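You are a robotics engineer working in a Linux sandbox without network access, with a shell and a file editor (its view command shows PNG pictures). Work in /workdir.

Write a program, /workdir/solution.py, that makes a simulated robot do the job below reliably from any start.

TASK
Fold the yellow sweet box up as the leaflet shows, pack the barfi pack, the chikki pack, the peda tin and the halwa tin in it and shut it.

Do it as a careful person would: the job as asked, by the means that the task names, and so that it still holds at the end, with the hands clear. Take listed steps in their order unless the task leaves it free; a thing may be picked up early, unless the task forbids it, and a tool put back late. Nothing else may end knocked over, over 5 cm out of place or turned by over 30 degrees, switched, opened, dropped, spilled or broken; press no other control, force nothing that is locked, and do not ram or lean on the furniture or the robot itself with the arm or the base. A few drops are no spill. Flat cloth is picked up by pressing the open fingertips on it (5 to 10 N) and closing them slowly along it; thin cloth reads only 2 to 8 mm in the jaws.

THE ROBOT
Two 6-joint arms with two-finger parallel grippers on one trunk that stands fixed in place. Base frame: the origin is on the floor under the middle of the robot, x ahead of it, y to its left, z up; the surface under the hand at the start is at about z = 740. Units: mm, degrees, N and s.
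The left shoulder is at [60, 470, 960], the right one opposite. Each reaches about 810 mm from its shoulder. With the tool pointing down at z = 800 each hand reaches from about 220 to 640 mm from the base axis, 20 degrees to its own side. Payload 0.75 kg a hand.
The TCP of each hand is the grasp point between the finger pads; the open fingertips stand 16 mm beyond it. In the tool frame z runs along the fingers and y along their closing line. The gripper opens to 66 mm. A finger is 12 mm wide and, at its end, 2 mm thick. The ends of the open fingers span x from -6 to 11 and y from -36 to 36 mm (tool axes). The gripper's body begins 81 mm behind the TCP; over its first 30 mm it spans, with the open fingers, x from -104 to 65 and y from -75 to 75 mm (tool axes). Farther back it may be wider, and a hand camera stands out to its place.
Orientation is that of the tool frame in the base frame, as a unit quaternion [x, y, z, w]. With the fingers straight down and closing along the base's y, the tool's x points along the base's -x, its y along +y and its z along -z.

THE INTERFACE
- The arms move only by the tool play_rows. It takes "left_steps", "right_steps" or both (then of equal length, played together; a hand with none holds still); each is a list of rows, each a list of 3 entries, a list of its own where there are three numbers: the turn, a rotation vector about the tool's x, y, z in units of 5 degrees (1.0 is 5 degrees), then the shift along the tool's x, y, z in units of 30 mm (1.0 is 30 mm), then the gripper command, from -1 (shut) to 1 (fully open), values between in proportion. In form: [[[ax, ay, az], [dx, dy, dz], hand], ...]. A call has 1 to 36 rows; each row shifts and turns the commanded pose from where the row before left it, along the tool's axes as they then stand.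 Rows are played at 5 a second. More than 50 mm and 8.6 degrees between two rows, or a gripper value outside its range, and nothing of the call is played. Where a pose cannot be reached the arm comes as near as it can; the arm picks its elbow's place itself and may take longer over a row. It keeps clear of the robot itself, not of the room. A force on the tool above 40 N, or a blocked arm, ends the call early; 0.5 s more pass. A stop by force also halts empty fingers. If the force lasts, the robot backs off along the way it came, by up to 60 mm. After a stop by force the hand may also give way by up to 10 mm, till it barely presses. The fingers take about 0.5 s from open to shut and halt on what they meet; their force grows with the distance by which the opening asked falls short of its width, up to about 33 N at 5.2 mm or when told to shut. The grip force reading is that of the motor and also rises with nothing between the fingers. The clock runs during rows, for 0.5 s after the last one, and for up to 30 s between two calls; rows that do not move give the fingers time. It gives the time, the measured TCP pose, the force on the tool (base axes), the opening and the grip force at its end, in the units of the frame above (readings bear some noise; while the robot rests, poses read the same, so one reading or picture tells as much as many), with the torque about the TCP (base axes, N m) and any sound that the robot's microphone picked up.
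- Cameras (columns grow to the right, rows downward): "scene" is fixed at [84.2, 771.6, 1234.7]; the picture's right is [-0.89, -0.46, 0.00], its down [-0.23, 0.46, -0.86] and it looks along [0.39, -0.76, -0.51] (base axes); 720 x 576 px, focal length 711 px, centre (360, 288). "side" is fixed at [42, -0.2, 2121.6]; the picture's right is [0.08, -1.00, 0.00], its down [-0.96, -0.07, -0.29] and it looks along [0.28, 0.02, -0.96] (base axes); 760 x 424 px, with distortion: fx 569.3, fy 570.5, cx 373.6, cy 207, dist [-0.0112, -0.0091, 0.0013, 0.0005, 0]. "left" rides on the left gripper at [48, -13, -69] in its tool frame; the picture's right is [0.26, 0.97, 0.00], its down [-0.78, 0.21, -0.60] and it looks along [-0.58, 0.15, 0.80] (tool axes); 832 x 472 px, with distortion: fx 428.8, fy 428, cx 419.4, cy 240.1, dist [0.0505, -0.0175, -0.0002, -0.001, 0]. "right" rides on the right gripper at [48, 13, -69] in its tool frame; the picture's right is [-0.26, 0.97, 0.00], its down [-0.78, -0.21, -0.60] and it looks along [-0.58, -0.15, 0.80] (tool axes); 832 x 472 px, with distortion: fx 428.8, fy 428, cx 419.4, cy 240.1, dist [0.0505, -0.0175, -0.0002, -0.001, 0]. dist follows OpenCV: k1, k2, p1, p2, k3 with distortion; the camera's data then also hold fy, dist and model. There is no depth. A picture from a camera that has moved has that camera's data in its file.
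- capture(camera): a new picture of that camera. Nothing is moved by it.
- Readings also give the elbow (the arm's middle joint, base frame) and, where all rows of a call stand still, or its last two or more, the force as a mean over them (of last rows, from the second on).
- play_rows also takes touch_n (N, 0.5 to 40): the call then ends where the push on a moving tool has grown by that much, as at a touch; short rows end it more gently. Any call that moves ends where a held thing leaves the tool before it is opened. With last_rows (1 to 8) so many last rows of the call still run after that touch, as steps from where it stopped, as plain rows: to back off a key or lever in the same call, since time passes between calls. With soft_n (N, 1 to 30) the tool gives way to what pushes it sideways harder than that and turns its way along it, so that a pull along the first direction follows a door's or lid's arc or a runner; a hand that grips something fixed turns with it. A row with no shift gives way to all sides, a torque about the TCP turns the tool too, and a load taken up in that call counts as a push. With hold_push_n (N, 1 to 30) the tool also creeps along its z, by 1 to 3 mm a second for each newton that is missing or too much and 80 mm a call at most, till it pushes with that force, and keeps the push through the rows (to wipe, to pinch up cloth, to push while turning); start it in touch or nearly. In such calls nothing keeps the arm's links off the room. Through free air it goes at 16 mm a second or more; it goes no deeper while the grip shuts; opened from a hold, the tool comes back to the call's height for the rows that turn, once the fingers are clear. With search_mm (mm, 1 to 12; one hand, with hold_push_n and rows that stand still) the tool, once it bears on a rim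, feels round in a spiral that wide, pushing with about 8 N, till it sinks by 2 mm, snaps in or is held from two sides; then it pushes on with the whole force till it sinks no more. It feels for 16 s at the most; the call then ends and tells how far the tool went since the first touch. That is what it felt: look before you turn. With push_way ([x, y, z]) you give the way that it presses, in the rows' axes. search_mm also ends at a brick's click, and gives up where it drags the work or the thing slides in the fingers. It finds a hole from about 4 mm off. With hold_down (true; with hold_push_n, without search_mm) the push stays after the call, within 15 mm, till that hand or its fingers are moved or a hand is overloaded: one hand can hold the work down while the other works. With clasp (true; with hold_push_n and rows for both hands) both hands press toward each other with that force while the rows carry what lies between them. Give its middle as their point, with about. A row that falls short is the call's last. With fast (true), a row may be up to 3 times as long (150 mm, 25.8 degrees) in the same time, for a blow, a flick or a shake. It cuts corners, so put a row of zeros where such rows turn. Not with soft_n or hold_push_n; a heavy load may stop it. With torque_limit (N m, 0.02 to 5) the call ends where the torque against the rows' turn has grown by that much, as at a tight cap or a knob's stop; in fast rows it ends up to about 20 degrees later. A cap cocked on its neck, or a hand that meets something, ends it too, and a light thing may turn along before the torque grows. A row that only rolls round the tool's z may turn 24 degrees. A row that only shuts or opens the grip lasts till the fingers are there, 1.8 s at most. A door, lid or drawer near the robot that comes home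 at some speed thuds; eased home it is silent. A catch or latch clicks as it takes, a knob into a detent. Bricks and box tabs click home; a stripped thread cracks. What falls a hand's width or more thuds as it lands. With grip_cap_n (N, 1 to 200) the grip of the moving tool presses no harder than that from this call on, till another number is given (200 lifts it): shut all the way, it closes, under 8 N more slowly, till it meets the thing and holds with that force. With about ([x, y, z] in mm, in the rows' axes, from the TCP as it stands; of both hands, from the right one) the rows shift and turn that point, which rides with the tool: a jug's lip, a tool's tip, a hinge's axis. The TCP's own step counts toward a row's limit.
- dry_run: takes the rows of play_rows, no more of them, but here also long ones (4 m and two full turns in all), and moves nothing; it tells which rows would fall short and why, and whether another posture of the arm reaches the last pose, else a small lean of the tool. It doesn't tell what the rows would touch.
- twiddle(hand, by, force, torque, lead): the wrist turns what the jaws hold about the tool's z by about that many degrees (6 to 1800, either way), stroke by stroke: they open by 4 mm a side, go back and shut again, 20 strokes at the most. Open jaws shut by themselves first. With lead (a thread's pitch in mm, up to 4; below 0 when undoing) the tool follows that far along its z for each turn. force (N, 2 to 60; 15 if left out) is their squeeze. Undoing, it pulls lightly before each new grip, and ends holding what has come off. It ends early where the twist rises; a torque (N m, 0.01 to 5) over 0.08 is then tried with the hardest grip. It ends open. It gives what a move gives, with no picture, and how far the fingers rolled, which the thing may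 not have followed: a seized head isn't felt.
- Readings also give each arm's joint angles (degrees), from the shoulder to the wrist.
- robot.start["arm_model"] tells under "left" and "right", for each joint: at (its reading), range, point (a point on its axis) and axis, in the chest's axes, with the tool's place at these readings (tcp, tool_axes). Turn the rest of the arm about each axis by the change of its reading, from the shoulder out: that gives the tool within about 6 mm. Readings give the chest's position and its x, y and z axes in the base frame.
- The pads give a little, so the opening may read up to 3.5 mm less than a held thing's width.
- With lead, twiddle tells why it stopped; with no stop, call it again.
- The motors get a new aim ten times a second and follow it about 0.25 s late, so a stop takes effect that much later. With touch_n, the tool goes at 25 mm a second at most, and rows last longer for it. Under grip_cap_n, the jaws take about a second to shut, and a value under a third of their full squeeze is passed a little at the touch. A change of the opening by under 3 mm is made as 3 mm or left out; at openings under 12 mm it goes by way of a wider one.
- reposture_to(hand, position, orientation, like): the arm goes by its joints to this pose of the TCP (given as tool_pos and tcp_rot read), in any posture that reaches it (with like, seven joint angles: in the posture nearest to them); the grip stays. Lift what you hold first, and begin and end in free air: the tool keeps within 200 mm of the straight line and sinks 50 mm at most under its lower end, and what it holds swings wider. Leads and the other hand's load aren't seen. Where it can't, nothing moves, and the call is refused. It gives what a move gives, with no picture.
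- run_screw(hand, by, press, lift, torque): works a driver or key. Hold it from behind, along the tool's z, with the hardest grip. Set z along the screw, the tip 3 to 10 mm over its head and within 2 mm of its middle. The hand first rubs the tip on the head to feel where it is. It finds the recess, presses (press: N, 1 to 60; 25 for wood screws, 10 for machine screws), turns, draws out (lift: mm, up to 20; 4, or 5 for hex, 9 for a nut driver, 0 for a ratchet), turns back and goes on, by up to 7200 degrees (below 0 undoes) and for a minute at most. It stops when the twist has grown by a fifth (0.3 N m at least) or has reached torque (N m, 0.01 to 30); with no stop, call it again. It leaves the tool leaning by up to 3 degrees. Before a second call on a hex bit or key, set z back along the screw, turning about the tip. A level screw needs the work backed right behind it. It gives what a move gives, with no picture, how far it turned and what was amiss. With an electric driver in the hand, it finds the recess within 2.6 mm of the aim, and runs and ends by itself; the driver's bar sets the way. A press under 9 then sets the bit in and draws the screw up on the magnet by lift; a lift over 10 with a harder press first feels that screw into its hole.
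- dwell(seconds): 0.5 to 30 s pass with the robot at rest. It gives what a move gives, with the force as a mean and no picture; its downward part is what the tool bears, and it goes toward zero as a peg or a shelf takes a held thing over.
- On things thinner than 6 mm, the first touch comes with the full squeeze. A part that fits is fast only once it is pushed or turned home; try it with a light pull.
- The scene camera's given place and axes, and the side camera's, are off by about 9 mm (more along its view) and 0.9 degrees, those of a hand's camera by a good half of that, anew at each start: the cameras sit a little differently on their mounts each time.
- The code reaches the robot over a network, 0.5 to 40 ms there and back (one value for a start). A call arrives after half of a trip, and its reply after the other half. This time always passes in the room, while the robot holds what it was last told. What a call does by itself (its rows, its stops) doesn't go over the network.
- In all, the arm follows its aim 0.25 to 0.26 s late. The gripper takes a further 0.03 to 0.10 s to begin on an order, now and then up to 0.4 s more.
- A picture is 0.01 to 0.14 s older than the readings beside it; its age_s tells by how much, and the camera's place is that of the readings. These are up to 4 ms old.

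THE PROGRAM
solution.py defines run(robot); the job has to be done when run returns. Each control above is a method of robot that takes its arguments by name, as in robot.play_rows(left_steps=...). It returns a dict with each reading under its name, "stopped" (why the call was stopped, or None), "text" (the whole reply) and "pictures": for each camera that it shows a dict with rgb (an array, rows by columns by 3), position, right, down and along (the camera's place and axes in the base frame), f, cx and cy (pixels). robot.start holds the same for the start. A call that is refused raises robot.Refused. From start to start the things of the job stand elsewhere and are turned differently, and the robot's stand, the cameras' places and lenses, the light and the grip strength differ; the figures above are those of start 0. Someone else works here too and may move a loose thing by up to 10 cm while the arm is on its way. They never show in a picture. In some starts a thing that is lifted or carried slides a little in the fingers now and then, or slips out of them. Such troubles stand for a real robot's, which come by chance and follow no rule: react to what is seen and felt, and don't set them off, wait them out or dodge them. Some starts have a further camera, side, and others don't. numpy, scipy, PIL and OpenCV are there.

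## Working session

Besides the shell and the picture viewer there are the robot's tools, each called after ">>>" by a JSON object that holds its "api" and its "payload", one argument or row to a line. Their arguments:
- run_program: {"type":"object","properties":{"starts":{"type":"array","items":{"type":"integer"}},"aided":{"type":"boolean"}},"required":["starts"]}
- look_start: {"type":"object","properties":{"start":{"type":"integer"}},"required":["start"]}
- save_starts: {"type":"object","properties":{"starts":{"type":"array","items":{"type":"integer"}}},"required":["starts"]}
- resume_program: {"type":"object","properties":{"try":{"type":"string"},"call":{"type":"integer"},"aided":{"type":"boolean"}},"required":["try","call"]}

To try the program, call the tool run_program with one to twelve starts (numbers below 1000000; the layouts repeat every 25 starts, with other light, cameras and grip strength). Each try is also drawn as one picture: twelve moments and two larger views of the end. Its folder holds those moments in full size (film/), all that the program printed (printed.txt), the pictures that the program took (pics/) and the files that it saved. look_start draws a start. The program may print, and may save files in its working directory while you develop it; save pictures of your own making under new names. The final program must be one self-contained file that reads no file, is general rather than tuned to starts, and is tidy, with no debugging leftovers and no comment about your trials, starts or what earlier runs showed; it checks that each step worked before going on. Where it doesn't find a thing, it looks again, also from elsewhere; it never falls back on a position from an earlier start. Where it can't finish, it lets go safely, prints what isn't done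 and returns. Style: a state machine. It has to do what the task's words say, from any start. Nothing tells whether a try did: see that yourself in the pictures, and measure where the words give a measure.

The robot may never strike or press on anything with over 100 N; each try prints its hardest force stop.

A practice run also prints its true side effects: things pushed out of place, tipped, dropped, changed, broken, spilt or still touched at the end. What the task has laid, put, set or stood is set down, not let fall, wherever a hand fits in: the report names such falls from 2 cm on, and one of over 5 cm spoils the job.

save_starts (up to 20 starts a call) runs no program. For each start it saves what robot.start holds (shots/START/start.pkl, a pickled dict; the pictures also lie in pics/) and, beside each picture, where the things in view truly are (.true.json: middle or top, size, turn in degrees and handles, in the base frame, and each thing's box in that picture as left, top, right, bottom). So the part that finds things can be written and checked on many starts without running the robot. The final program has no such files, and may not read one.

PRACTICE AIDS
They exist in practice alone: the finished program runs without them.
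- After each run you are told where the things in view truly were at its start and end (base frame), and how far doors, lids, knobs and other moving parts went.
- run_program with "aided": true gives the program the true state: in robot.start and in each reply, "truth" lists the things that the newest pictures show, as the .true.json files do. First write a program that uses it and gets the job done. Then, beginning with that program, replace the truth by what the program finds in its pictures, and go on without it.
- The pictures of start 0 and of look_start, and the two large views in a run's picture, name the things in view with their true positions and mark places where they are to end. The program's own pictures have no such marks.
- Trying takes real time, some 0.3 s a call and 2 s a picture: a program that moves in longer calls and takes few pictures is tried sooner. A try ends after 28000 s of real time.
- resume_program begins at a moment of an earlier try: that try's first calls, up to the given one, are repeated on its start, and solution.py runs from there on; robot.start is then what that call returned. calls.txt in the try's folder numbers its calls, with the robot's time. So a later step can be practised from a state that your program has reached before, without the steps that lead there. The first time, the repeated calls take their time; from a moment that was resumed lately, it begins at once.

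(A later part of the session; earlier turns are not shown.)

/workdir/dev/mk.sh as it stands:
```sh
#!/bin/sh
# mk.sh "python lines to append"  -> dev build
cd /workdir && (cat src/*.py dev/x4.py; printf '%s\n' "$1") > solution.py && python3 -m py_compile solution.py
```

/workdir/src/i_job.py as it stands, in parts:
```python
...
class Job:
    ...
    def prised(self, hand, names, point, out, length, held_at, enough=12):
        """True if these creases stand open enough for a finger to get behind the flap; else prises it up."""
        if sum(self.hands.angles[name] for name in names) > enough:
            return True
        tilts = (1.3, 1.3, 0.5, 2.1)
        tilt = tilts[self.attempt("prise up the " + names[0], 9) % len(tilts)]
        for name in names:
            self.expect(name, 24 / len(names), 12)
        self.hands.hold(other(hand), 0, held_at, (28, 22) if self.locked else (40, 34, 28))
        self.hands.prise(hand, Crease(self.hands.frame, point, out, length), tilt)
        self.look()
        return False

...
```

```bash
cd /workdir; sed -i 's/tilts = (1.3, 1.3, 0.5, 2.1)/tilts = (2.1, 1.3, 2.1, 2.9, 0.5)/' src/i_job.py; for f in $(grep -l "'find the flat box': 3" runs/1[1-3]*/trace.txt); do echo $f; grep -v '!call' $f | head -9 | cut -c1-100 | tr '\n' '|'; echo; done; sh dev/mk.sh "STRICT=0
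_g=Rig.go
def go(s,h,*a,**k):
    _g(s,h,*a,**k)
    if sys._getframe(1).f_code.co_name=='swing_lid' and np.linalg.norm(a[-1].push)>3.5: print(s.robot.n,'top',tr(JOB,'back','lid','flap'),'w%.1f'%s.arms[h].width,s.arms[h].force.round(),'room %.0f'%joint_room(s.arms[h].q),sys._getframe(1).f_locals['pose'])
Rig.go=go"; cp solution.py /tmp/dev_build.py
```

```text
runs/118_start16/trace.txt
4 == find_blank t=7|11 == calibrate t=14|75 == find_sweets t=179|76 == view_sweets t=179|78 peer barfi [ 350. -312.] 0.5:[ 350. -308.   18.] e [-1.5  2.2] 0 z 11.0 t 0|80 peer chikk [ 456. -293.] 0.4:[ 457. -299.  171.] e [-1.8  1.2] 0 z 10.0 t 0|82 peer peda  [419. 295.] 0.4:[418. 297.   3.] e [-2.8  0. ]  z 11.0 t 0|85 peer halwa [597. 257.] 0.5:[595. 258.   1.] e [-3.7 -1.2]  z 11.0 t 0|91 look 0.90 [389 -33 33] e-2.8,0.0,0.5|
runs/127_start20/trace.txt
4 == find_blank t=7|11 == calibrate t=13|76 == find_sweets t=192|77 == view_sweets t=192|79 peer barfi [ 352. -336.] 0.5:[ 352. -338.  168.] e [0.7 3.6] 0 z 11.0 t 0|81 peer chikk [ 542. -373.] 0.7:[ 542. -375.  158.] e [0.3 5.5] 0 z 10.0 t 0|83 peer peda  [405. 331.] 0.2:[406. 340.  -2.] e [-5.8  2.9]  z 11.0 t 0|86 peer halwa [597. 356.] 0.6:[616. 350.  -5.] 14.9:[ 611.  536. -387.] e [-6.8  2.9]  z 11.0 t 0|92 look 0.94 [405 -49 -15] e-3.1,2.5,0.3|
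runs/127_start22/trace.txt
4 == find_blank t=7|11 == calibrate t=14|75 == find_sweets t=181|76 == view_sweets t=181|78 peer barfi [ 351. -367.] 0.3:[ 352. -369.  134.] e [-1.3  2.2] 0 z 11.0 t 0|80 peer chikk [ 468. -473.] 0.6:[ 470. -474.  173.] e [-0.4  1.9] 0 z 10.0 t 0|82 peer peda  [381. 280.] 0.2:[383. 290.  -2.] e [-0.  -0.1]  z 11.0 t 0|85 peer halwa [598. 256.] 0.4:[600. 261.  -1.] 13.8:[644. 456.  -3.] e [-1.1 -0.2]  z 11.0 t 0|91 look 0.95 [468 -40 5] e-1.1,0.5,-0.2|
runs/127_start24/trace.txt
4 == find_blank t=8|11 == calibrate t=14|75 == find_sweets t=198|76 == view_sweets t=198|78 peer barfi [ 535. -422.] 0.5:[ 535. -420.   10.] e [0.8 4.9] 1 z 11.0 t 0|80 peer chikk [ 413. -312.] 0.5:[ 413. -312.   47.] e [-0.1  2.4] 1 z 10.0 t 0|82 peer peda  [398. 357.] 0.4:[398. 359.   2.] e [-4.9  1.2]  z 11.0 t 0|84 peer halwa [278. 283.] 1.1:[278. 283. -36.] 25.0:[207. 261.   0.] e [-4.3  0.3]  z 11.0 t 0|89 look 0.96 [433 -84 -6] e-2.0,1.9,0.1|
```

```bash
cd /workdir; for r in 118_start16 127_start20; do grep -E '^([0-9]|1[01]) ' runs/$r/log.txt | cut -c1-60 | tr '\n' '|'; echo; done; for f in runs/1[1-3]*/trace.txt; do grep -m1 '== calibrate' $f | cut -d' ' -f1 | tr '\n' ' '; done; ls runs/127_start20/pics | head -20 | tr '\n' ' '
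```

```text
1 play find_blank.stand_aside.travel l F[ 7 -2  2] w66 g0 r |2 repo find_blank.stand_aside.travel l F[ 3 -1  3] w66 g0 r |3 repo find_blank.stand_aside.travel l F[ 2 -1  3] w66 g0 r |4 capt <module>.find_blank.take {'camera': 'scene'}|5 play find_blank.stand_aside.travel l F[2 0 2] w66 g0 r F[ |6 capt <module>.find_blank.take {'camera': 'scene'}|7 play find_blank.stand_aside.travel l F[-2  2  0] w66 g0 r |8 capt <module>.find_blank.take {'camera': 'scene'}|9 play <module>.find_blank.travel l F[2 1 3] w66 g0 r F[0 0 |10 capt <module>.find_blank.take {'camera': 'left'}|11 capt <module>.find_blank.take {'camera': 'right'}|
1 play find_blank.stand_aside.travel l F[ 8 -3  2] w66 g0 r |2 repo find_blank.stand_aside.travel l F[2 0 2] w66 g0 r F[8|3 repo find_blank.stand_aside.travel l F[ 2 -1  1] w66 g0 r |4 capt <module>.find_blank.take {'camera': 'scene'}|5 play find_blank.stand_aside.travel l F[2 0 2] w66 g0 r F[4|6 capt <module>.find_blank.take {'camera': 'scene'}|7 play find_blank.stand_aside.travel l F[ 4 -1  2] w66 g0 r |8 capt <module>.find_blank.take {'camera': 'scene'}|9 play <module>.find_blank.travel l F[0 0 4] w66 g0 r F[1 0 |10 capt <module>.find_blank.take {'camera': 'left'}|11 capt <module>.find_blank.take {'camera': 'right'}|
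4 4 4 11 4 4 4 11 4 11 4 11 4 4 4 4 4 4 4 4 4 4 4 4 4 4 4 4 4 4 4 4 4 4 4 4 000_left.json 000_left.png 000_right.json 000_right.png 000_scene.json 000_scene.png 000_side.json 000_side.png 005_scene.json 005_scene.png 007_scene.json 007_scene.png 009_scene.json 009_scene.png 011_left.json 011_left.png 012_right.json 012_right.png 016_left.json 016_left.png 
```

>>> {"api": "run_program", "payload": {
  "starts": [119,120,121,122,123,124],
  "aided": true
}}

```text
start 119: the program ran to its end; ended at 1518 s after 602 calls; force stops 0; side effects: none; picture: runs/143_start119/film.png
truly, at the start (base frame, mm): yellow sweet box middle [470.0, -42.0, 741.0], turned -162.0 degrees; barfi pack middle [378.0, -393.0, 751.0], turned 90.0 degrees; yellow sweet box inside top [470.0, -43.0, 743.0], turned -162.0 degrees; chikki pack middle [383.0, -482.0, 750.0], turned -2.0 degrees; peda tin middle [495.0, 317.0, 751.0], turned -177.0 degrees; halwa tin middle [378.0, 230.0, 751.0], turned -83.0 degrees; yellow sweet box right back ear middle [398.0, -167.0, 741.0], turned to 0.0 degrees (shut 90.0, open 0.0); yellow sweet box right lid wing middle [439.0, -254.0, 741.0], turned to 0.0 degrees (shut 90.0, open 0.0); yellow sweet box right side middle [368.0, -75.0, 741.0], turned to -0.0 degrees (shut 90.0, open 0.0); yellow sweet box back wall middle [500.0, -134.0, 741.0], turned to -0.0 degrees (shut 90.0, open 0.0); yellow sweet box lid middle [529.0, -221.0, 741.0], turned to 0.0 degrees (shut 90.0, open 0.0); yellow sweet box right front ear middle [338.0, 18.0, 741.0], turned to -0.0 degrees (shut 90.0, open 0.0); yellow sweet box lid flap middle [556.0, -304.0, 741.0], turned to 0.0 degrees (shut 90.0, open 0.0); yellow sweet box inner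 wall middle [421.0, 105.0, 741.0], turned to -0.0 degrees (shut 90.0, open 0.0); yellow sweet box wall top middle [430.0, 78.0, 741.0], turned to -0.0 degrees (shut 90.0, open 0.0); yellow sweet box front wall middle [439.0, 51.0, 741.0], turned to -0.0 degrees (shut 90.0, open 0.0)
truly, at the end (base frame, mm): yellow sweet box middle [374.0, -5.0, 741.0], turned -179.0 degrees; barfi pack middle [407.0, 11.0, 754.0], turned -179.0 degrees; yellow sweet box inside top [374.0, -7.0, 743.0], turned -179.0 degrees; chikki pack middle [337.0, 12.0, 753.0], turned 0.0 degrees; peda tin middle [408.0, -43.0, 754.0], turned -177.0 degrees; halwa tin middle [343.0, -43.0, 754.0], turned -82.0 degrees; yellow sweet box wall top middle [374.0, 63.0, 793.0], turned to 88.0 degrees (shut 90.0, open 0.0); yellow sweet box back wall middle [375.0, -78.0, 767.0], turned to 87.5 degrees (shut 90.0, open 0.0); yellow sweet box left back ear middle [428.0, -73.0, 767.0], turned to 89.4 degrees (shut 90.0, open 0.0); yellow sweet box right back ear middle [322.0, -74.0, 767.0], turned to 89.4 degrees (shut 90.0, open 0.0); yellow sweet box front wall middle [374.0, 67.0, 767.0], turned to 89.5 degrees (shut 90.0, open 0.0); yellow sweet box left front ear middle [426.0, 64.0, 767.0], turned to 89.6 degrees (shut 90.0, open 0.0); yellow sweet box inner wall middle [374.0, 60.0, 768.0], turned to 92.3 degrees (shut 90.0, open 0.0); yellow sweet box lid flap middle [374.0, 55.0, 771.0], turned to 85.9 degrees (shut 90.0, open 0.0); yellow sweet box right front ear middle [321.0, 63.0, 767.0], turned to 89.6 degrees (shut 90.0, open 0.0); yellow sweet box lid middle [374.0, -12.0, 792.0], turned to 92.7 degrees (shut 90.0, open 0.0)
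truly, parts that move: yellow sweet box right back ear turns from 90 (shut) to 0 (open) degrees: 0 at the start, -73.7 to 168.7 on the way, 89.4 at the end; yellow sweet box right lid wing turns from 90 (shut) to 0 (open) degrees: 0 at the start, 0 to 163.3 on the way, 90.5 at the end; yellow sweet box right side turns from 90 (shut) to 0 (open) degrees: -0 at the start, -0 to 159.4 on the way, 89 at the end; yellow sweet box back wall turns from 90 (shut) to 0 (open) degrees: -0 at the start, -0.2 to 90.5 on the way, 87.5 at the end; yellow sweet box lid turns from 90 (shut) to 0 (open) degrees: 0 at the start, -1 to 92.8 on the way, 92.7 at the end; yellow sweet box right front ear turns from 90 (shut) to 0 (open) degrees: -0 at the start, -73.7 to 172 on the way, 89.6 at the end; yellow sweet box lid flap turns from 90 (shut) to 0 (open) degrees: 0 at the start, 0 to 111.9 on the way, 85.9 at the end; yellow sweet box inner wall turns from 90 (shut) to 0 (open) degrees: -0 at the start, -0 to 136.2 on the way, 92.3 at the end
318 seat >> stopped in row 3 (left hand): the held thing left the tool; the commanded pose is now th
DONE 602 t=1518 {'bring the box to its place of work': 5, 'prise up the far side': 3, 'fold the far

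start 120: the program ran to its end; ended at 1374 s after 542 calls; force stops 0; side effects: none; picture: runs/143_start120/film.png
truly, at the start (base frame, mm): yellow sweet box middle [408.0, -51.0, 741.0], turned -15.0 degrees; barfi pack middle [351.0, -342.0, 751.0], turned -12.0 degrees; yellow sweet box inside top [409.0, -50.0, 743.0], turned -15.0 degrees; chikki pack middle [542.0, -381.0, 750.0], turned -22.0 degrees; peda tin middle [412.0, 337.0, 751.0], turned 67.0 degrees; halwa tin middle [623.0, 347.0, 751.0], turned 53.0 degrees; yellow sweet box left back ear middle [331.0, 70.0, 741.0], turned to 0.0 degrees (shut 90.0, open 0.0); yellow sweet box left front ear middle [279.0, -117.0, 741.0], turned to -0.0 degrees (shut 90.0, open 0.0); yellow sweet box front wall middle [382.0, -145.0, 741.0], turned to -0.0 degrees (shut 90.0, open 0.0); yellow sweet box wall top middle [375.0, -173.0, 741.0], turned to -0.0 degrees (shut 90.0, open 0.0); yellow sweet box left lid wing middle [366.0, 160.0, 741.0], turned to 0.0 degrees (shut 90.0, open 0.0); yellow sweet box inner wall middle [367.0, -200.0, 741.0], turned to -0.0 degrees (shut 90.0, open 0.0); yellow sweet box back wall middle [434.0, 42.0, 741.0], turned to -0.0 degrees (shut 90.0, open 0.0); yellow sweet box lid middle [458.0, 131.0, 741.0], turned to 0.0 degrees (shut 90.0, open 0.0); yellow sweet box left side middle [305.0, -23.0, 741.0], turned to -0.0 degrees (shut 90.0, open 0.0); yellow sweet box right front ear middle [486.0, -174.0, 741.0], turned to -0.0 degrees (shut 90.0, open 0.0)
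truly, at the end (base frame, mm): yellow sweet box middle [377.0, 7.0, 741.0], turned -1.0 degrees; yellow sweet box inside top [377.0, 8.0, 743.0], turned -1.0 degrees; chikki pack middle [343.0, -9.0, 753.0], turned -1.0 degrees; peda tin middle [409.0, 40.0, 754.0], turned 67.0 degrees; halwa tin middle [346.0, 46.0, 754.0], turned 53.0 degrees; yellow sweet box back wall middle [378.0, 79.0, 767.0], turned to 87.5 degrees (shut 90.0, open 0.0); yellow sweet box wall top middle [376.0, -62.0, 793.0], turned to 87.5 degrees (shut 90.0, open 0.0); yellow sweet box right back ear middle [431.0, 75.0, 767.0], turned to 89.4 degrees (shut 90.0, open 0.0); yellow sweet box left back ear middle [325.0, 76.0, 767.0], turned to 89.4 degrees (shut 90.0, open 0.0); yellow sweet box front wall middle [376.0, -65.0, 767.0], turned to 89.4 degrees (shut 90.0, open 0.0); yellow sweet box right front ear middle [429.0, -62.0, 767.0], turned to 89.6 degrees (shut 90.0, open 0.0); yellow sweet box inner wall middle [376.0, -58.0, 768.0], turned to 91.8 degrees (shut 90.0, open 0.0); yellow sweet box left front ear middle [324.0, -61.0, 767.0], turned to 89.6 degrees (shut 90.0, open 0.0); yellow sweet box lid flap middle [376.0, -54.0, 771.0], turned to 87.2 degrees (shut 90.0, open 0.0); yellow sweet box lid middle [377.0, 14.0, 792.0], turned to 92.5 degrees (shut 90.0, open 0.0); yellow sweet box right lid wing middle [452.0, 10.0, 773.0], turned to 96.9 degrees (shut 90.0, open 0.0)
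truly, parts that move: yellow sweet box left back ear turns from 90 (shut) to 0 (open) degrees: 0 at the start, -70.5 to 171 on the way, 89.4 at the end; yellow sweet box left front ear turns from 90 (shut) to 0 (open) degrees: -0 at the start, -70.6 to 172 on the way, 89.6 at the end; yellow sweet box front wall turns from 90 (shut) to 0 (open) degrees: -0 at the start, -0.2 to 90.6 on the way, 89.4 at the end; yellow sweet box wall top turns from 90 (shut) to 0 (open) degrees: -0 at the start, -0 to 93.8 on the way, 87.5 at the end; yellow sweet box left lid wing turns from 90 (shut) to 0 (open) degrees: 0 at the start, 0 to 156.9 on the way, 91.2 at the end; yellow sweet box inner wall turns from 90 (shut) to 0 (open) degrees: -0 at the start, -0 to 133.4 on the way, 91.8 at the end; yellow sweet box back wall turns from 90 (shut) to 0 (open) degrees: -0 at the start, -0.5 to 90.5 on the way, 87.5 at the end; yellow sweet box lid turns from 90 (shut) to 0 (open) degrees: 0 at the start, -0.8 to 92.6 on the way, 92.5 at the end
146 prise >> stopped in row 10 (right hand): the held thing left the tool; the commanded pose is now
147 prise >> stopped in row 1 (right hand): the held thing left the tool; the commanded pose is now 
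268 seat >> stopped in row 3 (right hand): the held thing left the tool; the commanded pose is now t
DONE 542 t=1374 {'bring the box to its place of work': 4, 'prise up the far side': 2}

start 121: the program ran to its end; ended at 1602 s after 655 calls; force stops 1, the hardest at 40 N; side effects: none; picture: runs/143_start121/film.png
truly, at the start (base frame, mm): yellow sweet box middle [370.0, -77.0, 741.0], turned 7.0 degrees; barfi pack middle [404.0, -307.0, 751.0], turned 23.0 degrees; yellow sweet box inside top [369.0, -75.0, 743.0], turned 7.0 degrees; chikki pack middle [509.0, -328.0, 750.0], turned 89.0 degrees; peda tin middle [336.0, 309.0, 751.0], turned 85.0 degrees; halwa tin middle [435.0, 345.0, 751.0], turned 28.0 degrees; yellow sweet box left lid wing middle [251.0, 103.0, 741.0], turned to 0.0 degrees (shut 90.0, open 0.0); yellow sweet box left side middle [263.0, -90.0, 741.0], turned to -0.0 degrees (shut 90.0, open 0.0); yellow sweet box left back ear middle [252.0, 6.0, 741.0], turned to 0.0 degrees (shut 90.0, open 0.0); yellow sweet box lid middle [346.0, 111.0, 741.0], turned to -0.0 degrees (shut 90.0, open 0.0); yellow sweet box back wall middle [358.0, 20.0, 741.0], turned to -0.0 degrees (shut 90.0, open 0.0); yellow sweet box left front ear middle [275.0, -186.0, 741.0], turned to -0.0 degrees (shut 90.0, open 0.0); yellow sweet box lid flap middle [336.0, 198.0, 741.0], turned to 0.0 degrees (shut 90.0, open 0.0); yellow sweet box front wall middle [382.0, -173.0, 741.0], turned to -0.0 degrees (shut 90.0, open 0.0); yellow sweet box wall top middle [385.0, -202.0, 741.0], turned to -0.0 degrees (shut 90.0, open 0.0); yellow sweet box right lid wing middle [442.0, 126.0, 741.0], turned to 0.0 degrees (shut 90.0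, open 0.0)
truly, at the end (base frame, mm): yellow sweet box middle [372.0, 5.0, 741.0], turned -2.0 degrees; barfi pack middle [404.0, -10.0, 754.0], turned -3.0 degrees; yellow sweet box inside top [372.0, 7.0, 743.0], turned -2.0 degrees; chikki pack middle [333.0, -10.0, 753.0], turned 178.0 degrees; peda tin middle [410.0, 37.0, 754.0], turned 73.0 degrees; halwa tin middle [345.0, 43.0, 754.0], turned 27.0 degrees; yellow sweet box back wall middle [374.0, 78.0, 767.0], turned to 87.5 degrees (shut 90.0, open 0.0); yellow sweet box left back ear middle [321.0, 75.0, 767.0], turned to 89.4 degrees (shut 90.0, open 0.0); yellow sweet box right back ear middle [427.0, 72.0, 767.0], turned to 89.4 degrees (shut 90.0, open 0.0); yellow sweet box wall top middle [370.0, -63.0, 793.0], turned to 88.1 degrees (shut 90.0, open 0.0); yellow sweet box front wall middle [370.0, -67.0, 767.0], turned to 89.5 degrees (shut 90.0, open 0.0); yellow sweet box right front ear middle [422.0, -65.0, 767.0], turned to 89.6 degrees (shut 90.0, open 0.0); yellow sweet box inner wall middle [370.0, -60.0, 768.0], turned to 92.4 degrees (shut 90.0, open 0.0); yellow sweet box lid flap middle [370.0, -56.0, 771.0], turned to 85.9 degrees (shut 90.0, open 0.0); yellow sweet box left front ear middle [318.0, -62.0, 767.0], turned to 89.6 degrees (shut 90.0, open 0.0); yellow sweet box lid middle [372.0, 12.0, 792.0], turned to 92.6 degrees (shut 90.0, open 0.0)
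truly, parts that move: yellow sweet box left lid wing turns from 90 (shut) to 0 (open) degrees: 0 at the start, 0 to 161.7 on the way, 92.8 at the end; yellow sweet box left side turns from 90 (shut) to 0 (open) degrees: -0 at the start, -0 to 159.5 on the way, 89.6 at the end; yellow sweet box left back ear turns from 90 (shut) to 0 (open) degrees: 0 at the start, -73.9 to 172 on the way, 89.4 at the end; yellow sweet box lid turns from 90 (shut) to 0 (open) degrees: -0 at the start, -0.9 to 92.6 on the way, 92.6 at the end; yellow sweet box back wall turns from 90 (shut) to 0 (open) degrees: -0 at the start, -0.4 to 90.5 on the way, 87.5 at the end; yellow sweet box left front ear turns from 90 (shut) to 0 (open) degrees: -0 at the start, -73.9 to 172 on the way, 89.6 at the end; yellow sweet box lid flap turns from 90 (shut) to 0 (open) degrees: 0 at the start, 0 to 108 on the way, 85.9 at the end; yellow sweet box front wall turns from 90 (shut) to 0 (open) degrees: -0 at the start, -0.2 to 90.6 on the way, 89.5 at the end
208 fold >> stopped in row 8 (left hand): the force on the tool passed its limit at 40 N (the readin
269 fold_ear >> stopped in row 23 (right hand): the held thing left the tool; the commanded pose is 
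328 seat >> stopped in row 3 (right hand): the held thing left the tool; the commanded pose is now t
490 stopped: the barfi pack is no longer where it was seen
564 carry >> stopped in row 5 (left hand): the held thing left the tool; the commanded pose is now t
DONE 655 t=1602 {'bring the box to its place of work': 4, 'prise up the inner': 2, 'prise up the far

start 122: the program ran to its end; ended at 1210 s after 490 calls; force stops 0; side effects: sweet barfi was dropped, not set down; barfi pack was let fall 9 cm into its place; picture: runs/143_start122/film.png
truly, at the start (base frame, mm): yellow sweet box middle [469.0, -41.0, 741.0], turned -175.0 degrees; barfi pack middle [353.0, -370.0, 751.0], turned 134.0 degrees; yellow sweet box inside top [469.0, -42.0, 743.0], turned -175.0 degrees; chikki pack middle [471.0, -476.0, 750.0], turned 173.0 degrees; peda tin middle [383.0, 290.0, 751.0], turned 2.0 degrees; halwa tin middle [601.0, 262.0, 751.0], turned -42.0 degrees; yellow sweet box right front ear middle [354.0, 47.0, 741.0], turned to -0.0 degrees (shut 90.0, open 0.0); yellow sweet box wall top middle [458.0, 85.0, 741.0], turned to -0.0 degrees (shut 90.0, open 0.0); yellow sweet box inner wall middle [456.0, 113.0, 741.0], turned to -0.0 degrees (shut 90.0, open 0.0); yellow sweet box front wall middle [461.0, 56.0, 741.0], turned to -0.0 degrees (shut 90.0, open 0.0); yellow sweet box right side middle [362.0, -50.0, 741.0], turned to -0.0 degrees (shut 90.0, open 0.0); yellow sweet box left front ear middle [567.0, 66.0, 741.0], turned to -0.0 degrees (shut 90.0, open 0.0); yellow sweet box right back ear middle [371.0, -146.0, 741.0], turned to 0.0 degrees (shut 90.0, open 0.0); yellow sweet box right lid wing middle [390.0, -241.0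, 741.0], turned to 0.0 degrees (shut 90.0, open 0.0); yellow sweet box left side middle [576.0, -31.0, 741.0], turned to -0.0 degrees (shut 90.0, open 0.0); yellow sweet box back wall middle [478.0, -138.0, 741.0], turned to -0.0 degrees (shut 90.0, open 0.0)
truly, at the end (base frame, mm): yellow sweet box middle [439.0, 328.0, 753.0], turned -176.0 degrees; barfi pack middle [406.0, 18.0, 751.0], turned -1.0 degrees; yellow sweet box inside top [439.0, 326.0, 755.0], turned -176.0 degrees; chikki pack middle [471.0, -476.0, 750.0], turned 173.0 degrees; peda tin middle [385.0, 408.0, 751.0], turned 40.0 degrees; halwa tin middle [601.0, 262.0, 751.0], turned -42.0 degrees; yellow sweet box wall top middle [435.0, 387.0, 816.0], turned to 84.4 degrees (shut 90.0, open 0.0); yellow sweet box right front ear middle [382.0, 388.0, 791.0], turned to 89.6 degrees (shut 90.0, open 0.0); yellow sweet box inner wall middle [435.0, 387.0, 791.0], turned to 94.8 degrees (shut 90.0, open 0.0); yellow sweet box front wall middle [435.0, 394.0, 791.0], turned to 89.5 degrees (shut 90.0, open 0.0); yellow sweet box right side middle [357.0, 319.0, 779.0], turned to 89.2 degrees (shut 90.0, open 0.0); yellow sweet box left front ear middle [487.0, 394.0, 791.0], turned to 89.6 degrees (shut 90.0, open 0.0); yellow sweet box right back ear middle [390.0, 251.0, 767.0], turned to 84.9 degrees (shut 90.0, open 0.0); yellow sweet box left side middle [521.0, 329.0, 779.0], turned to 89.2 degrees (shut 90.0, open 0.0); yellow sweet box left back ear middle [497.0, 259.0, 767.0], turned to 88.0 degrees (shut 90.0, open 0.0); yellow sweet box back wall middle [445.0, 234.0, 750.0], turned to 30.1 degrees (shut 90.0, open 0.0)
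truly, parts that move: yellow sweet box right front ear turns from 90 (shut) to 0 (open) degrees: -0 at the start, -71.7 to 172 on the way, 89.6 at the end; yellow sweet box wall top turns from 90 (shut) to 0 (open) degrees: -0 at the start, -0 to 89.9 on the way, 84.4 at the end; yellow sweet box inner wall turns from 90 (shut) to 0 (open) degrees: -0 at the start, -0 to 132.4 on the way, 94.8 at the end; yellow sweet box front wall turns from 90 (shut) to 0 (open) degrees: -0 at the start, -0.2 to 90.5 on the way, 89.5 at the end; yellow sweet box right side turns from 90 (shut) to 0 (open) degrees: -0 at the start, -0 to 158.8 on the way, 89.2 at the end; yellow sweet box left front ear turns from 90 (shut) to 0 (open) degrees: -0 at the start, -64.8 to 171.1 on the way, 89.6 at the end; yellow sweet box right back ear turns from 90 (shut) to 0 (open) degrees: 0 at the start, -71.7 to 169.3 on the way, 84.9 at the end; yellow sweet box right lid wing turns from 90 (shut) to 0 (open) degrees: 0 at the start, 0 to 157.4 on the way, 92.6 at the end
236 seat >> stopped in row 1 (left hand): the held thing left the tool; the commanded pose is now th
387 carry >> stopped in row 9 (right hand): the held thing left the tool; the commanded pose is now 
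! TROUBLE could not find the barfi pack

start 123: the program ran to its end; ended at 1610 s after 649 calls; force stops 1, the hardest at 41 N; side effects: none; picture: runs/143_start123/film.png
truly, at the start (base frame, mm): yellow sweet box middle [348.0, -36.0, 741.0], turned -27.0 degrees; barfi pack middle [401.0, -352.0, 751.0], turned -51.0 degrees; yellow sweet box inside top [348.0, -34.0, 743.0], turned -27.0 degrees; chikki pack middle [495.0, -313.0, 750.0], turned 141.0 degrees; peda tin middle [483.0, 292.0, 751.0], turned -30.0 degrees; halwa tin middle [294.0, 324.0, 751.0], turned -160.0 degrees; yellow sweet box left back ear middle [297.0, 99.0, 741.0], turned to 0.0 degrees (shut 90.0, open 0.0); yellow sweet box left lid wing middle [350.0, 180.0, 741.0], turned to 0.0 degrees (shut 90.0, open 0.0); yellow sweet box back wall middle [392.0, 51.0, 741.0], turned to -0.0 degrees (shut 90.0, open 0.0); yellow sweet box lid middle [434.0, 133.0, 741.0], turned to -0.0 degrees (shut 90.0, open 0.0); yellow sweet box left side middle [252.0, 13.0, 741.0], turned to -0.0 degrees (shut 90.0, open 0.0); yellow sweet box wall top middle [290.0, -148.0, 741.0], turned to -0.0 degrees (shut 90.0, open 0.0); yellow sweet box inner wall middle [277.0, -173.0, 741.0], turned to -0.0 degrees (shut 90.0, open 0.0); yellow sweet box front wall middle [303.0, -122.0, 741.0], turned to -0.0 degrees (shut 90.0, open 0.0); yellow sweet box right front ear middle [398.0, -171.0, 741.0], turned to -0.0 degrees (shut 90.0, open 0.0); yellow sweet box lid flap middle [474.0, 211.0, 741.0], turned to 0.0 degrees (shut 90.0, open 0.0)
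truly, at the end (base frame, mm): yellow sweet box middle [372.0, 18.0, 741.0], turned 1.0 degrees; barfi pack middle [409.0, 4.0, 754.0], turned 1.0 degrees; yellow sweet box inside top [372.0, 20.0, 743.0], turned 1.0 degrees; chikki pack middle [334.0, 1.0, 753.0], turned -179.0 degrees; peda tin middle [402.0, 52.0, 754.0], turned -35.0 degrees; halwa tin middle [339.0, 56.0, 754.0], turned -161.0 degrees; yellow sweet box back wall middle [371.0, 91.0, 767.0], turned to 87.5 degrees (shut 90.0, open 0.0); yellow sweet box right back ear middle [424.0, 87.0, 767.0], turned to 89.4 degrees (shut 90.0, open 0.0); yellow sweet box left back ear middle [318.0, 86.0, 767.0], turned to 89.4 degrees (shut 90.0, open 0.0); yellow sweet box wall top middle [373.0, -50.0, 793.0], turned to 87.7 degrees (shut 90.0, open 0.0); yellow sweet box front wall middle [373.0, -54.0, 767.0], turned to 89.4 degrees (shut 90.0, open 0.0); yellow sweet box inner wall middle [373.0, -46.0, 768.0], turned to 91.5 degrees (shut 90.0, open 0.0); yellow sweet box right front ear middle [425.0, -49.0, 767.0], turned to 89.6 degrees (shut 90.0, open 0.0); yellow sweet box left front ear middle [320.0, -51.0, 767.0], turned to 89.6 degrees (shut 90.0, open 0.0); yellow sweet box lid flap middle [373.0, -42.0, 772.0], turned to 87.4 degrees (shut 90.0, open 0.0); yellow sweet box lid middle [372.0, 25.0, 793.0], turned to 92.2 degrees (shut 90.0, open 0.0)
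truly, parts that move: yellow sweet box left back ear turns from 90 (shut) to 0 (open) degrees: 0 at the start, -72.5 to 171.8 on the way, 89.4 at the end; yellow sweet box left lid wing turns from 90 (shut) to 0 (open) degrees: 0 at the start, 0 to 162.1 on the way, 94.1 at the end; yellow sweet box back wall turns from 90 (shut) to 0 (open) degrees: -0 at the start, -1.1 to 90.5 on the way, 87.5 at the end; yellow sweet box lid turns from 90 (shut) to 0 (open) degrees: -0 at the start, -1 to 92.2 on the way, 92.2 at the end; yellow sweet box left side turns from 90 (shut) to 0 (open) degrees: -0 at the start, -0 to 159.1 on the way, 89.1 at the end; yellow sweet box wall top turns from 90 (shut) to 0 (open) degrees: -0 at the start, -0 to 94 on the way, 87.7 at the end; yellow sweet box inner wall turns from 90 (shut) to 0 (open) degrees: -0 at the start, -0 to 135.4 on the way, 91.5 at the end; yellow sweet box front wall turns from 90 (shut) to 0 (open) degrees: -0 at the start, -0.2 to 90.6 on the way, 89.4 at the end
89 stopped: the peda tin is no longer where it was seen
317 seat >> stopped in row 3 (right hand): the held thing left the tool; the commanded pose is now t
322 seat >> stopped in row 2 (left hand): the force on the tool passed its limit at 41 N (the readin
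DONE 649 t=1610 {'clear the peda tin': 2, 'move the arms freely': 2, 'bring the box to its place of

start 124: the program ran to its end; ended at 1908 s after 817 calls; force stops 0; side effects: none; picture: runs/143_start124/film.png
truly, at the start (base frame, mm): yellow sweet box middle [435.0, -86.0, 741.0], turned -6.0 degrees; barfi pack middle [534.0, -425.0, 751.0], turned 9.0 degrees; yellow sweet box inside top [436.0, -84.0, 743.0], turned -6.0 degrees; chikki pack middle [413.0, -314.0, 750.0], turned 46.0 degrees; peda tin middle [403.0, 358.0, 751.0], turned 86.0 degrees; halwa tin middle [282.0, 283.0, 751.0], turned 31.0 degrees; yellow sweet box left lid wing middle [361.0, 116.0, 741.0], turned to 0.0 degrees (shut 90.0, open 0.0); yellow sweet box left back ear middle [340.0, 22.0, 741.0], turned to 0.0 degrees (shut 90.0, open 0.0); yellow sweet box lid middle [456.0, 102.0, 741.0], turned to -0.0 degrees (shut 90.0, open 0.0); yellow sweet box back wall middle [446.0, 11.0, 741.0], turned to -0.0 degrees (shut 90.0, open 0.0); yellow sweet box lid flap middle [466.0, 189.0, 741.0], turned to 0.0 degrees (shut 90.0, open 0.0); yellow sweet box left side middle [329.0, -74.0, 741.0], turned to -0.0 degrees (shut 90.0, open 0.0); yellow sweet box right lid wing middle [552.0, 95.0, 741.0], turned to 0.0 degrees (shut 90.0, open 0.0); yellow sweet box left front ear middle [318.0, -171.0, 741.0], turned to -0.0 degrees (shut 90.0, open 0.0); yellow sweet box inner wall middle [418.0, -240.0, 741.0], turned to -0.0 degrees (shut 90.0, open 0.0); yellow sweet box wall top middle [421.0, -211.0, 741.0], turned to -0.0 degrees (shut 90.0, open 0.0)
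truly, at the end (base frame, mm): yellow sweet box middle [376.0, 6.0, 741.0], turned 0.0 degrees; barfi pack middle [412.0, -11.0, 754.0], turned 0.0 degrees; yellow sweet box inside top [376.0, 7.0, 743.0], turned 0.0 degrees; chikki pack middle [340.0, -12.0, 753.0], turned 0.0 degrees; peda tin middle [407.0, 47.0, 754.0], turned 88.0 degrees; halwa tin middle [345.0, 45.0, 754.0], turned 35.0 degrees; yellow sweet box back wall middle [376.0, 78.0, 767.0], turned to 87.5 degrees (shut 90.0, open 0.0); yellow sweet box wall top middle [377.0, -63.0, 793.0], turned to 89.2 degrees (shut 90.0, open 0.0); yellow sweet box right back ear middle [429.0, 74.0, 767.0], turned to 89.4 degrees (shut 90.0, open 0.0); yellow sweet box left back ear middle [323.0, 74.0, 767.0], turned to 89.4 degrees (shut 90.0, open 0.0); yellow sweet box front wall middle [377.0, -66.0, 767.0], turned to 89.5 degrees (shut 90.0, open 0.0); yellow sweet box inner wall middle [377.0, -60.0, 767.0], turned to 91.3 degrees (shut 90.0, open 0.0); yellow sweet box right front ear middle [429.0, -63.0, 767.0], turned to 89.6 degrees (shut 90.0, open 0.0); yellow sweet box lid flap middle [376.0, -55.0, 772.0], turned to 86.2 degrees (shut 90.0, open 0.0); yellow sweet box left front ear middle [324.0, -63.0, 767.0], turned to 89.6 degrees (shut 90.0, open 0.0); yellow sweet box lid middle [376.0, 13.0, 793.0], turned to 92.2 degrees (shut 90.0, open 0.0)
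truly, parts that move: yellow sweet box left lid wing turns from 90 (shut) to 0 (open) degrees: 0 at the start, 0 to 159.5 on the way, 92.2 at the end; yellow sweet box left back ear turns from 90 (shut) to 0 (open) degrees: 0 at the start, -69.2 to 171.3 on the way, 89.4 at the end; yellow sweet box lid turns from 90 (shut) to 0 (open) degrees: -0 at the start, -1 to 92.3 on the way, 92.2 at the end; yellow sweet box back wall turns from 90 (shut) to 0 (open) degrees: -0 at the start, -0.7 to 90.5 on the way, 87.5 at the end; yellow sweet box lid flap turns from 90 (shut) to 0 (open) degrees: 0 at the start, 0 to 109.6 on the way, 86.2 at the end; yellow sweet box left side turns from 90 (shut) to 0 (open) degrees: -0 at the start, -0 to 158 on the way, 89.7 at the end; yellow sweet box right lid wing turns from 90 (shut) to 0 (open) degrees: 0 at the start, 0 to 170.7 on the way, 94.6 at the end; yellow sweet box left front ear turns from 90 (shut) to 0 (open) degrees: -0 at the start, -69.2 to 171.9 on the way, 89.6 at the end
92 carry >> stopped in row 5 (left hand): the held thing left the tool; the commanded pose is now th
293 seat >> stopped in row 4 (right hand): the held thing left the tool; the commanded pose is now t
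669 carry >> stopped in row 6 (right hand): the held thing left the tool; the commanded pose is now 
697 carry >> stopped in row 6 (right hand): the held thing left the tool; the commanded pose is now 
DONE 817 t=1908 {'move the arms freely': 3, 'bring the box to its place of work': 4, 'prise up the f
```

```bash
cd /workdir; sed -n '/== raise_lid/,$p' runs/143_start122/trace.txt | head -24 | cut -c1-170; grep -A1 -E '^(37[6-9]|38[0-9]|39[0-2]) ' runs/143_start122/log.txt | grep -v '^--' | cut -c1-110; grep -h ' top ' runs/143_*/trace.txt | cut -c1-90
```

```text
351 == raise_lid t=903
361 look 0.93 [371 -16 0] e-1.7,-0.4,0.2 to=90(84) in=90(95) fbe=81(89)
375 look 0.98 [371 -16 -0] e-1.5,-0.0,-0.4 ba=30(33) fbe=79(89) nbe=95(85)
375 == pack t=972
378 peer barfi [ 353. -370.] 0.4:[ 353. -370.  134.] e [0.2 0.1] 0 z 11.0 t 0
383 above barfi 2.1:[-0.9  1.7] 0
387 carry >> stopped in row 9 (right hand): the held thing left the tool; the commanded pose is now the measured one
399 look 0.98 [371 -0 -0] e-1.9,0.9,-0.2 fbe=76(89) nbe=73(85)
402 peer barfi [ 364. -286.] 0.3:[ 350. -301.  130.] e [0. 1.] 0 z 11.0 t 0
407 above barfi 2.8:[ 0.2 -1.6] -1
420 look 0.79 [434 324 4] e-4.6,-3.8,-0.2 tilt10 ba=4(30) li=15(-1) fl=115(60) fs=90(89) fbe=87(88) nbe=88(85)
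422 peer barfi [406.  16.] 8.6:[404.  15.  -3.] e [-2.3 -3.4] -2 z 11.0 t 0
424 peer barfi [404.  15.] 7.5:[399.   9. 133.] e [-6.9 -9.2] -46 z 11.0 t 0
426 peer barfi [399.   9.] 7.7:[403.  15.  -3.] e [-2.9 -2.6] -2 z 11.0 t 0
431 peer barfi [405.  17.] 7.7:[399.   8. 134.] e [ -6.9 -10.2] -45 z 11.0 t 0
433 peer barfi [399.   8.] 6.8:[403.  13.  -2.] e [-2.9 -5.3] -1 z 11.0 t 0
435 peer barfi [403.  13.] 7.8:[403.  15. 177.] e [-2.6 -3.1] -2 z 11.0 t 0
438 peer barfi [434. 324.]
441 peer barfi [340. 360.]
443 peer barfi [520. 360.]
446 peer barfi [680. 360.]
448 peer barfi [ 340. -360.]
450 peer barfi [ 520. -360.] 4.1:[405.  19.  -1.] e [-1.2  1.4] 0 z 11.0 t 0
453 peer barfi [405.  19.] 7.7:[398.   8. 133.] e [-7.8 -9.6] -46 z 11.0 t 0
376 play peer.approach.travel l F[ 5 -2 -4] w66 g0 r F[1 1 3] w66 g0
      r e[ 0.8 -1.7 -2.6]
377 play peer.peer.approach l F[ 5 -3 -4] w66 g0 r F[-3  2  4] w66 g0
      r e[-0.2  1.2  0.3]
378 capt peer.peer.take {'camera': 'right'}
379 play pack.stand_aside.travel l F[ 2  0 -5] w66 g0 r F[-2  1  2] w66 g0
      l e[-0.5 -0.7  0.9]
380 play carry.approach.rise l F[ 2 -1 -4] w66 g0 r F[ 0  1 -5] w66 g0
      r e[1.2 0.8 2.9]
381 play carry.approach.travel l F[ 2 -1 -3] w66 g0 r F[ 2  1 -2] w66 g0
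      r e[ 2.1 -1.1  4.7]
382 play pack.carry.approach l F[ 2 -1 -2] w66 g0 r F[0 0 3] w66 g0
      r e[ 0.1 -1.1 -0.6]
383 capt carry.still.take {'camera': 'right'}
384 capt still.offset.take {'camera': 'right'}
385 play pack.carry l F[ 1 -1 -3] w66 g0 r F[1 1 3] w66 g0
      r e[ 0.7 -0.3  0.9]
386 play pack.carry l F[ 2 -2 -1] w66 g0 r F[-1 -1  3] w44 g9
      r e[ 0.1 -0.5 -0.2]
387 play pack.carry l F[ 1 -1  2] w66 g0 r F[ 0  0 -1] w26 g0
      r e[-40.1 285.6  70.6]
388 play withdraw.set_down.release l F[0 0 0] w66 g0 r F[0 0 2] w34 g0
      r e[-1.1  1.6 -1.4]
389 play withdraw.stand_aside.travel l F[1 0 3] w66 g0 r F[0 1 4] w34 g0
      l e[-0.2  0.1 -4.1]
390 repo withdraw.stand_aside.travel l F[2 0 2] w66 g0 r F[0 0 3] w34 g0
391 play recover.withdraw.let_go l F[1 0 2] w66 g0 r F[ 0  0 -4] w66 g0
      r e[ 1.6  1.8 -1.7]
392 play withdraw.let_go.rise l F[ 1 -1  2] w66 g0 r F[ 2  1 -4] w66 g0
      r e[-0.1  2.1 -0.5]
365 top ba=84 li=6 fl=1 w2.3 [-10. -15. -10.] room 14 (-10, 180)
322 top ba=85 li=6 fl=0 w2.4 [-10.  17. -11.] room 16 (-10, 180)
375 top ba=85 li=6 fl=1 w2.3 [-10.  15. -11.] room 15 (-10, 180)
283 top ba=84 li=6 fl=1 w2.2 [ -9. -13. -10.] room 19 (-10, 180)
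401 top ba=84 li=6 fl=1 w2.1 [ -9.  17. -12.] room 16 (-10, 180)
539 top ba=84 li=6 fl=1 w2.2 [-9. 14. -9.] room 17 (-10, 180)
```

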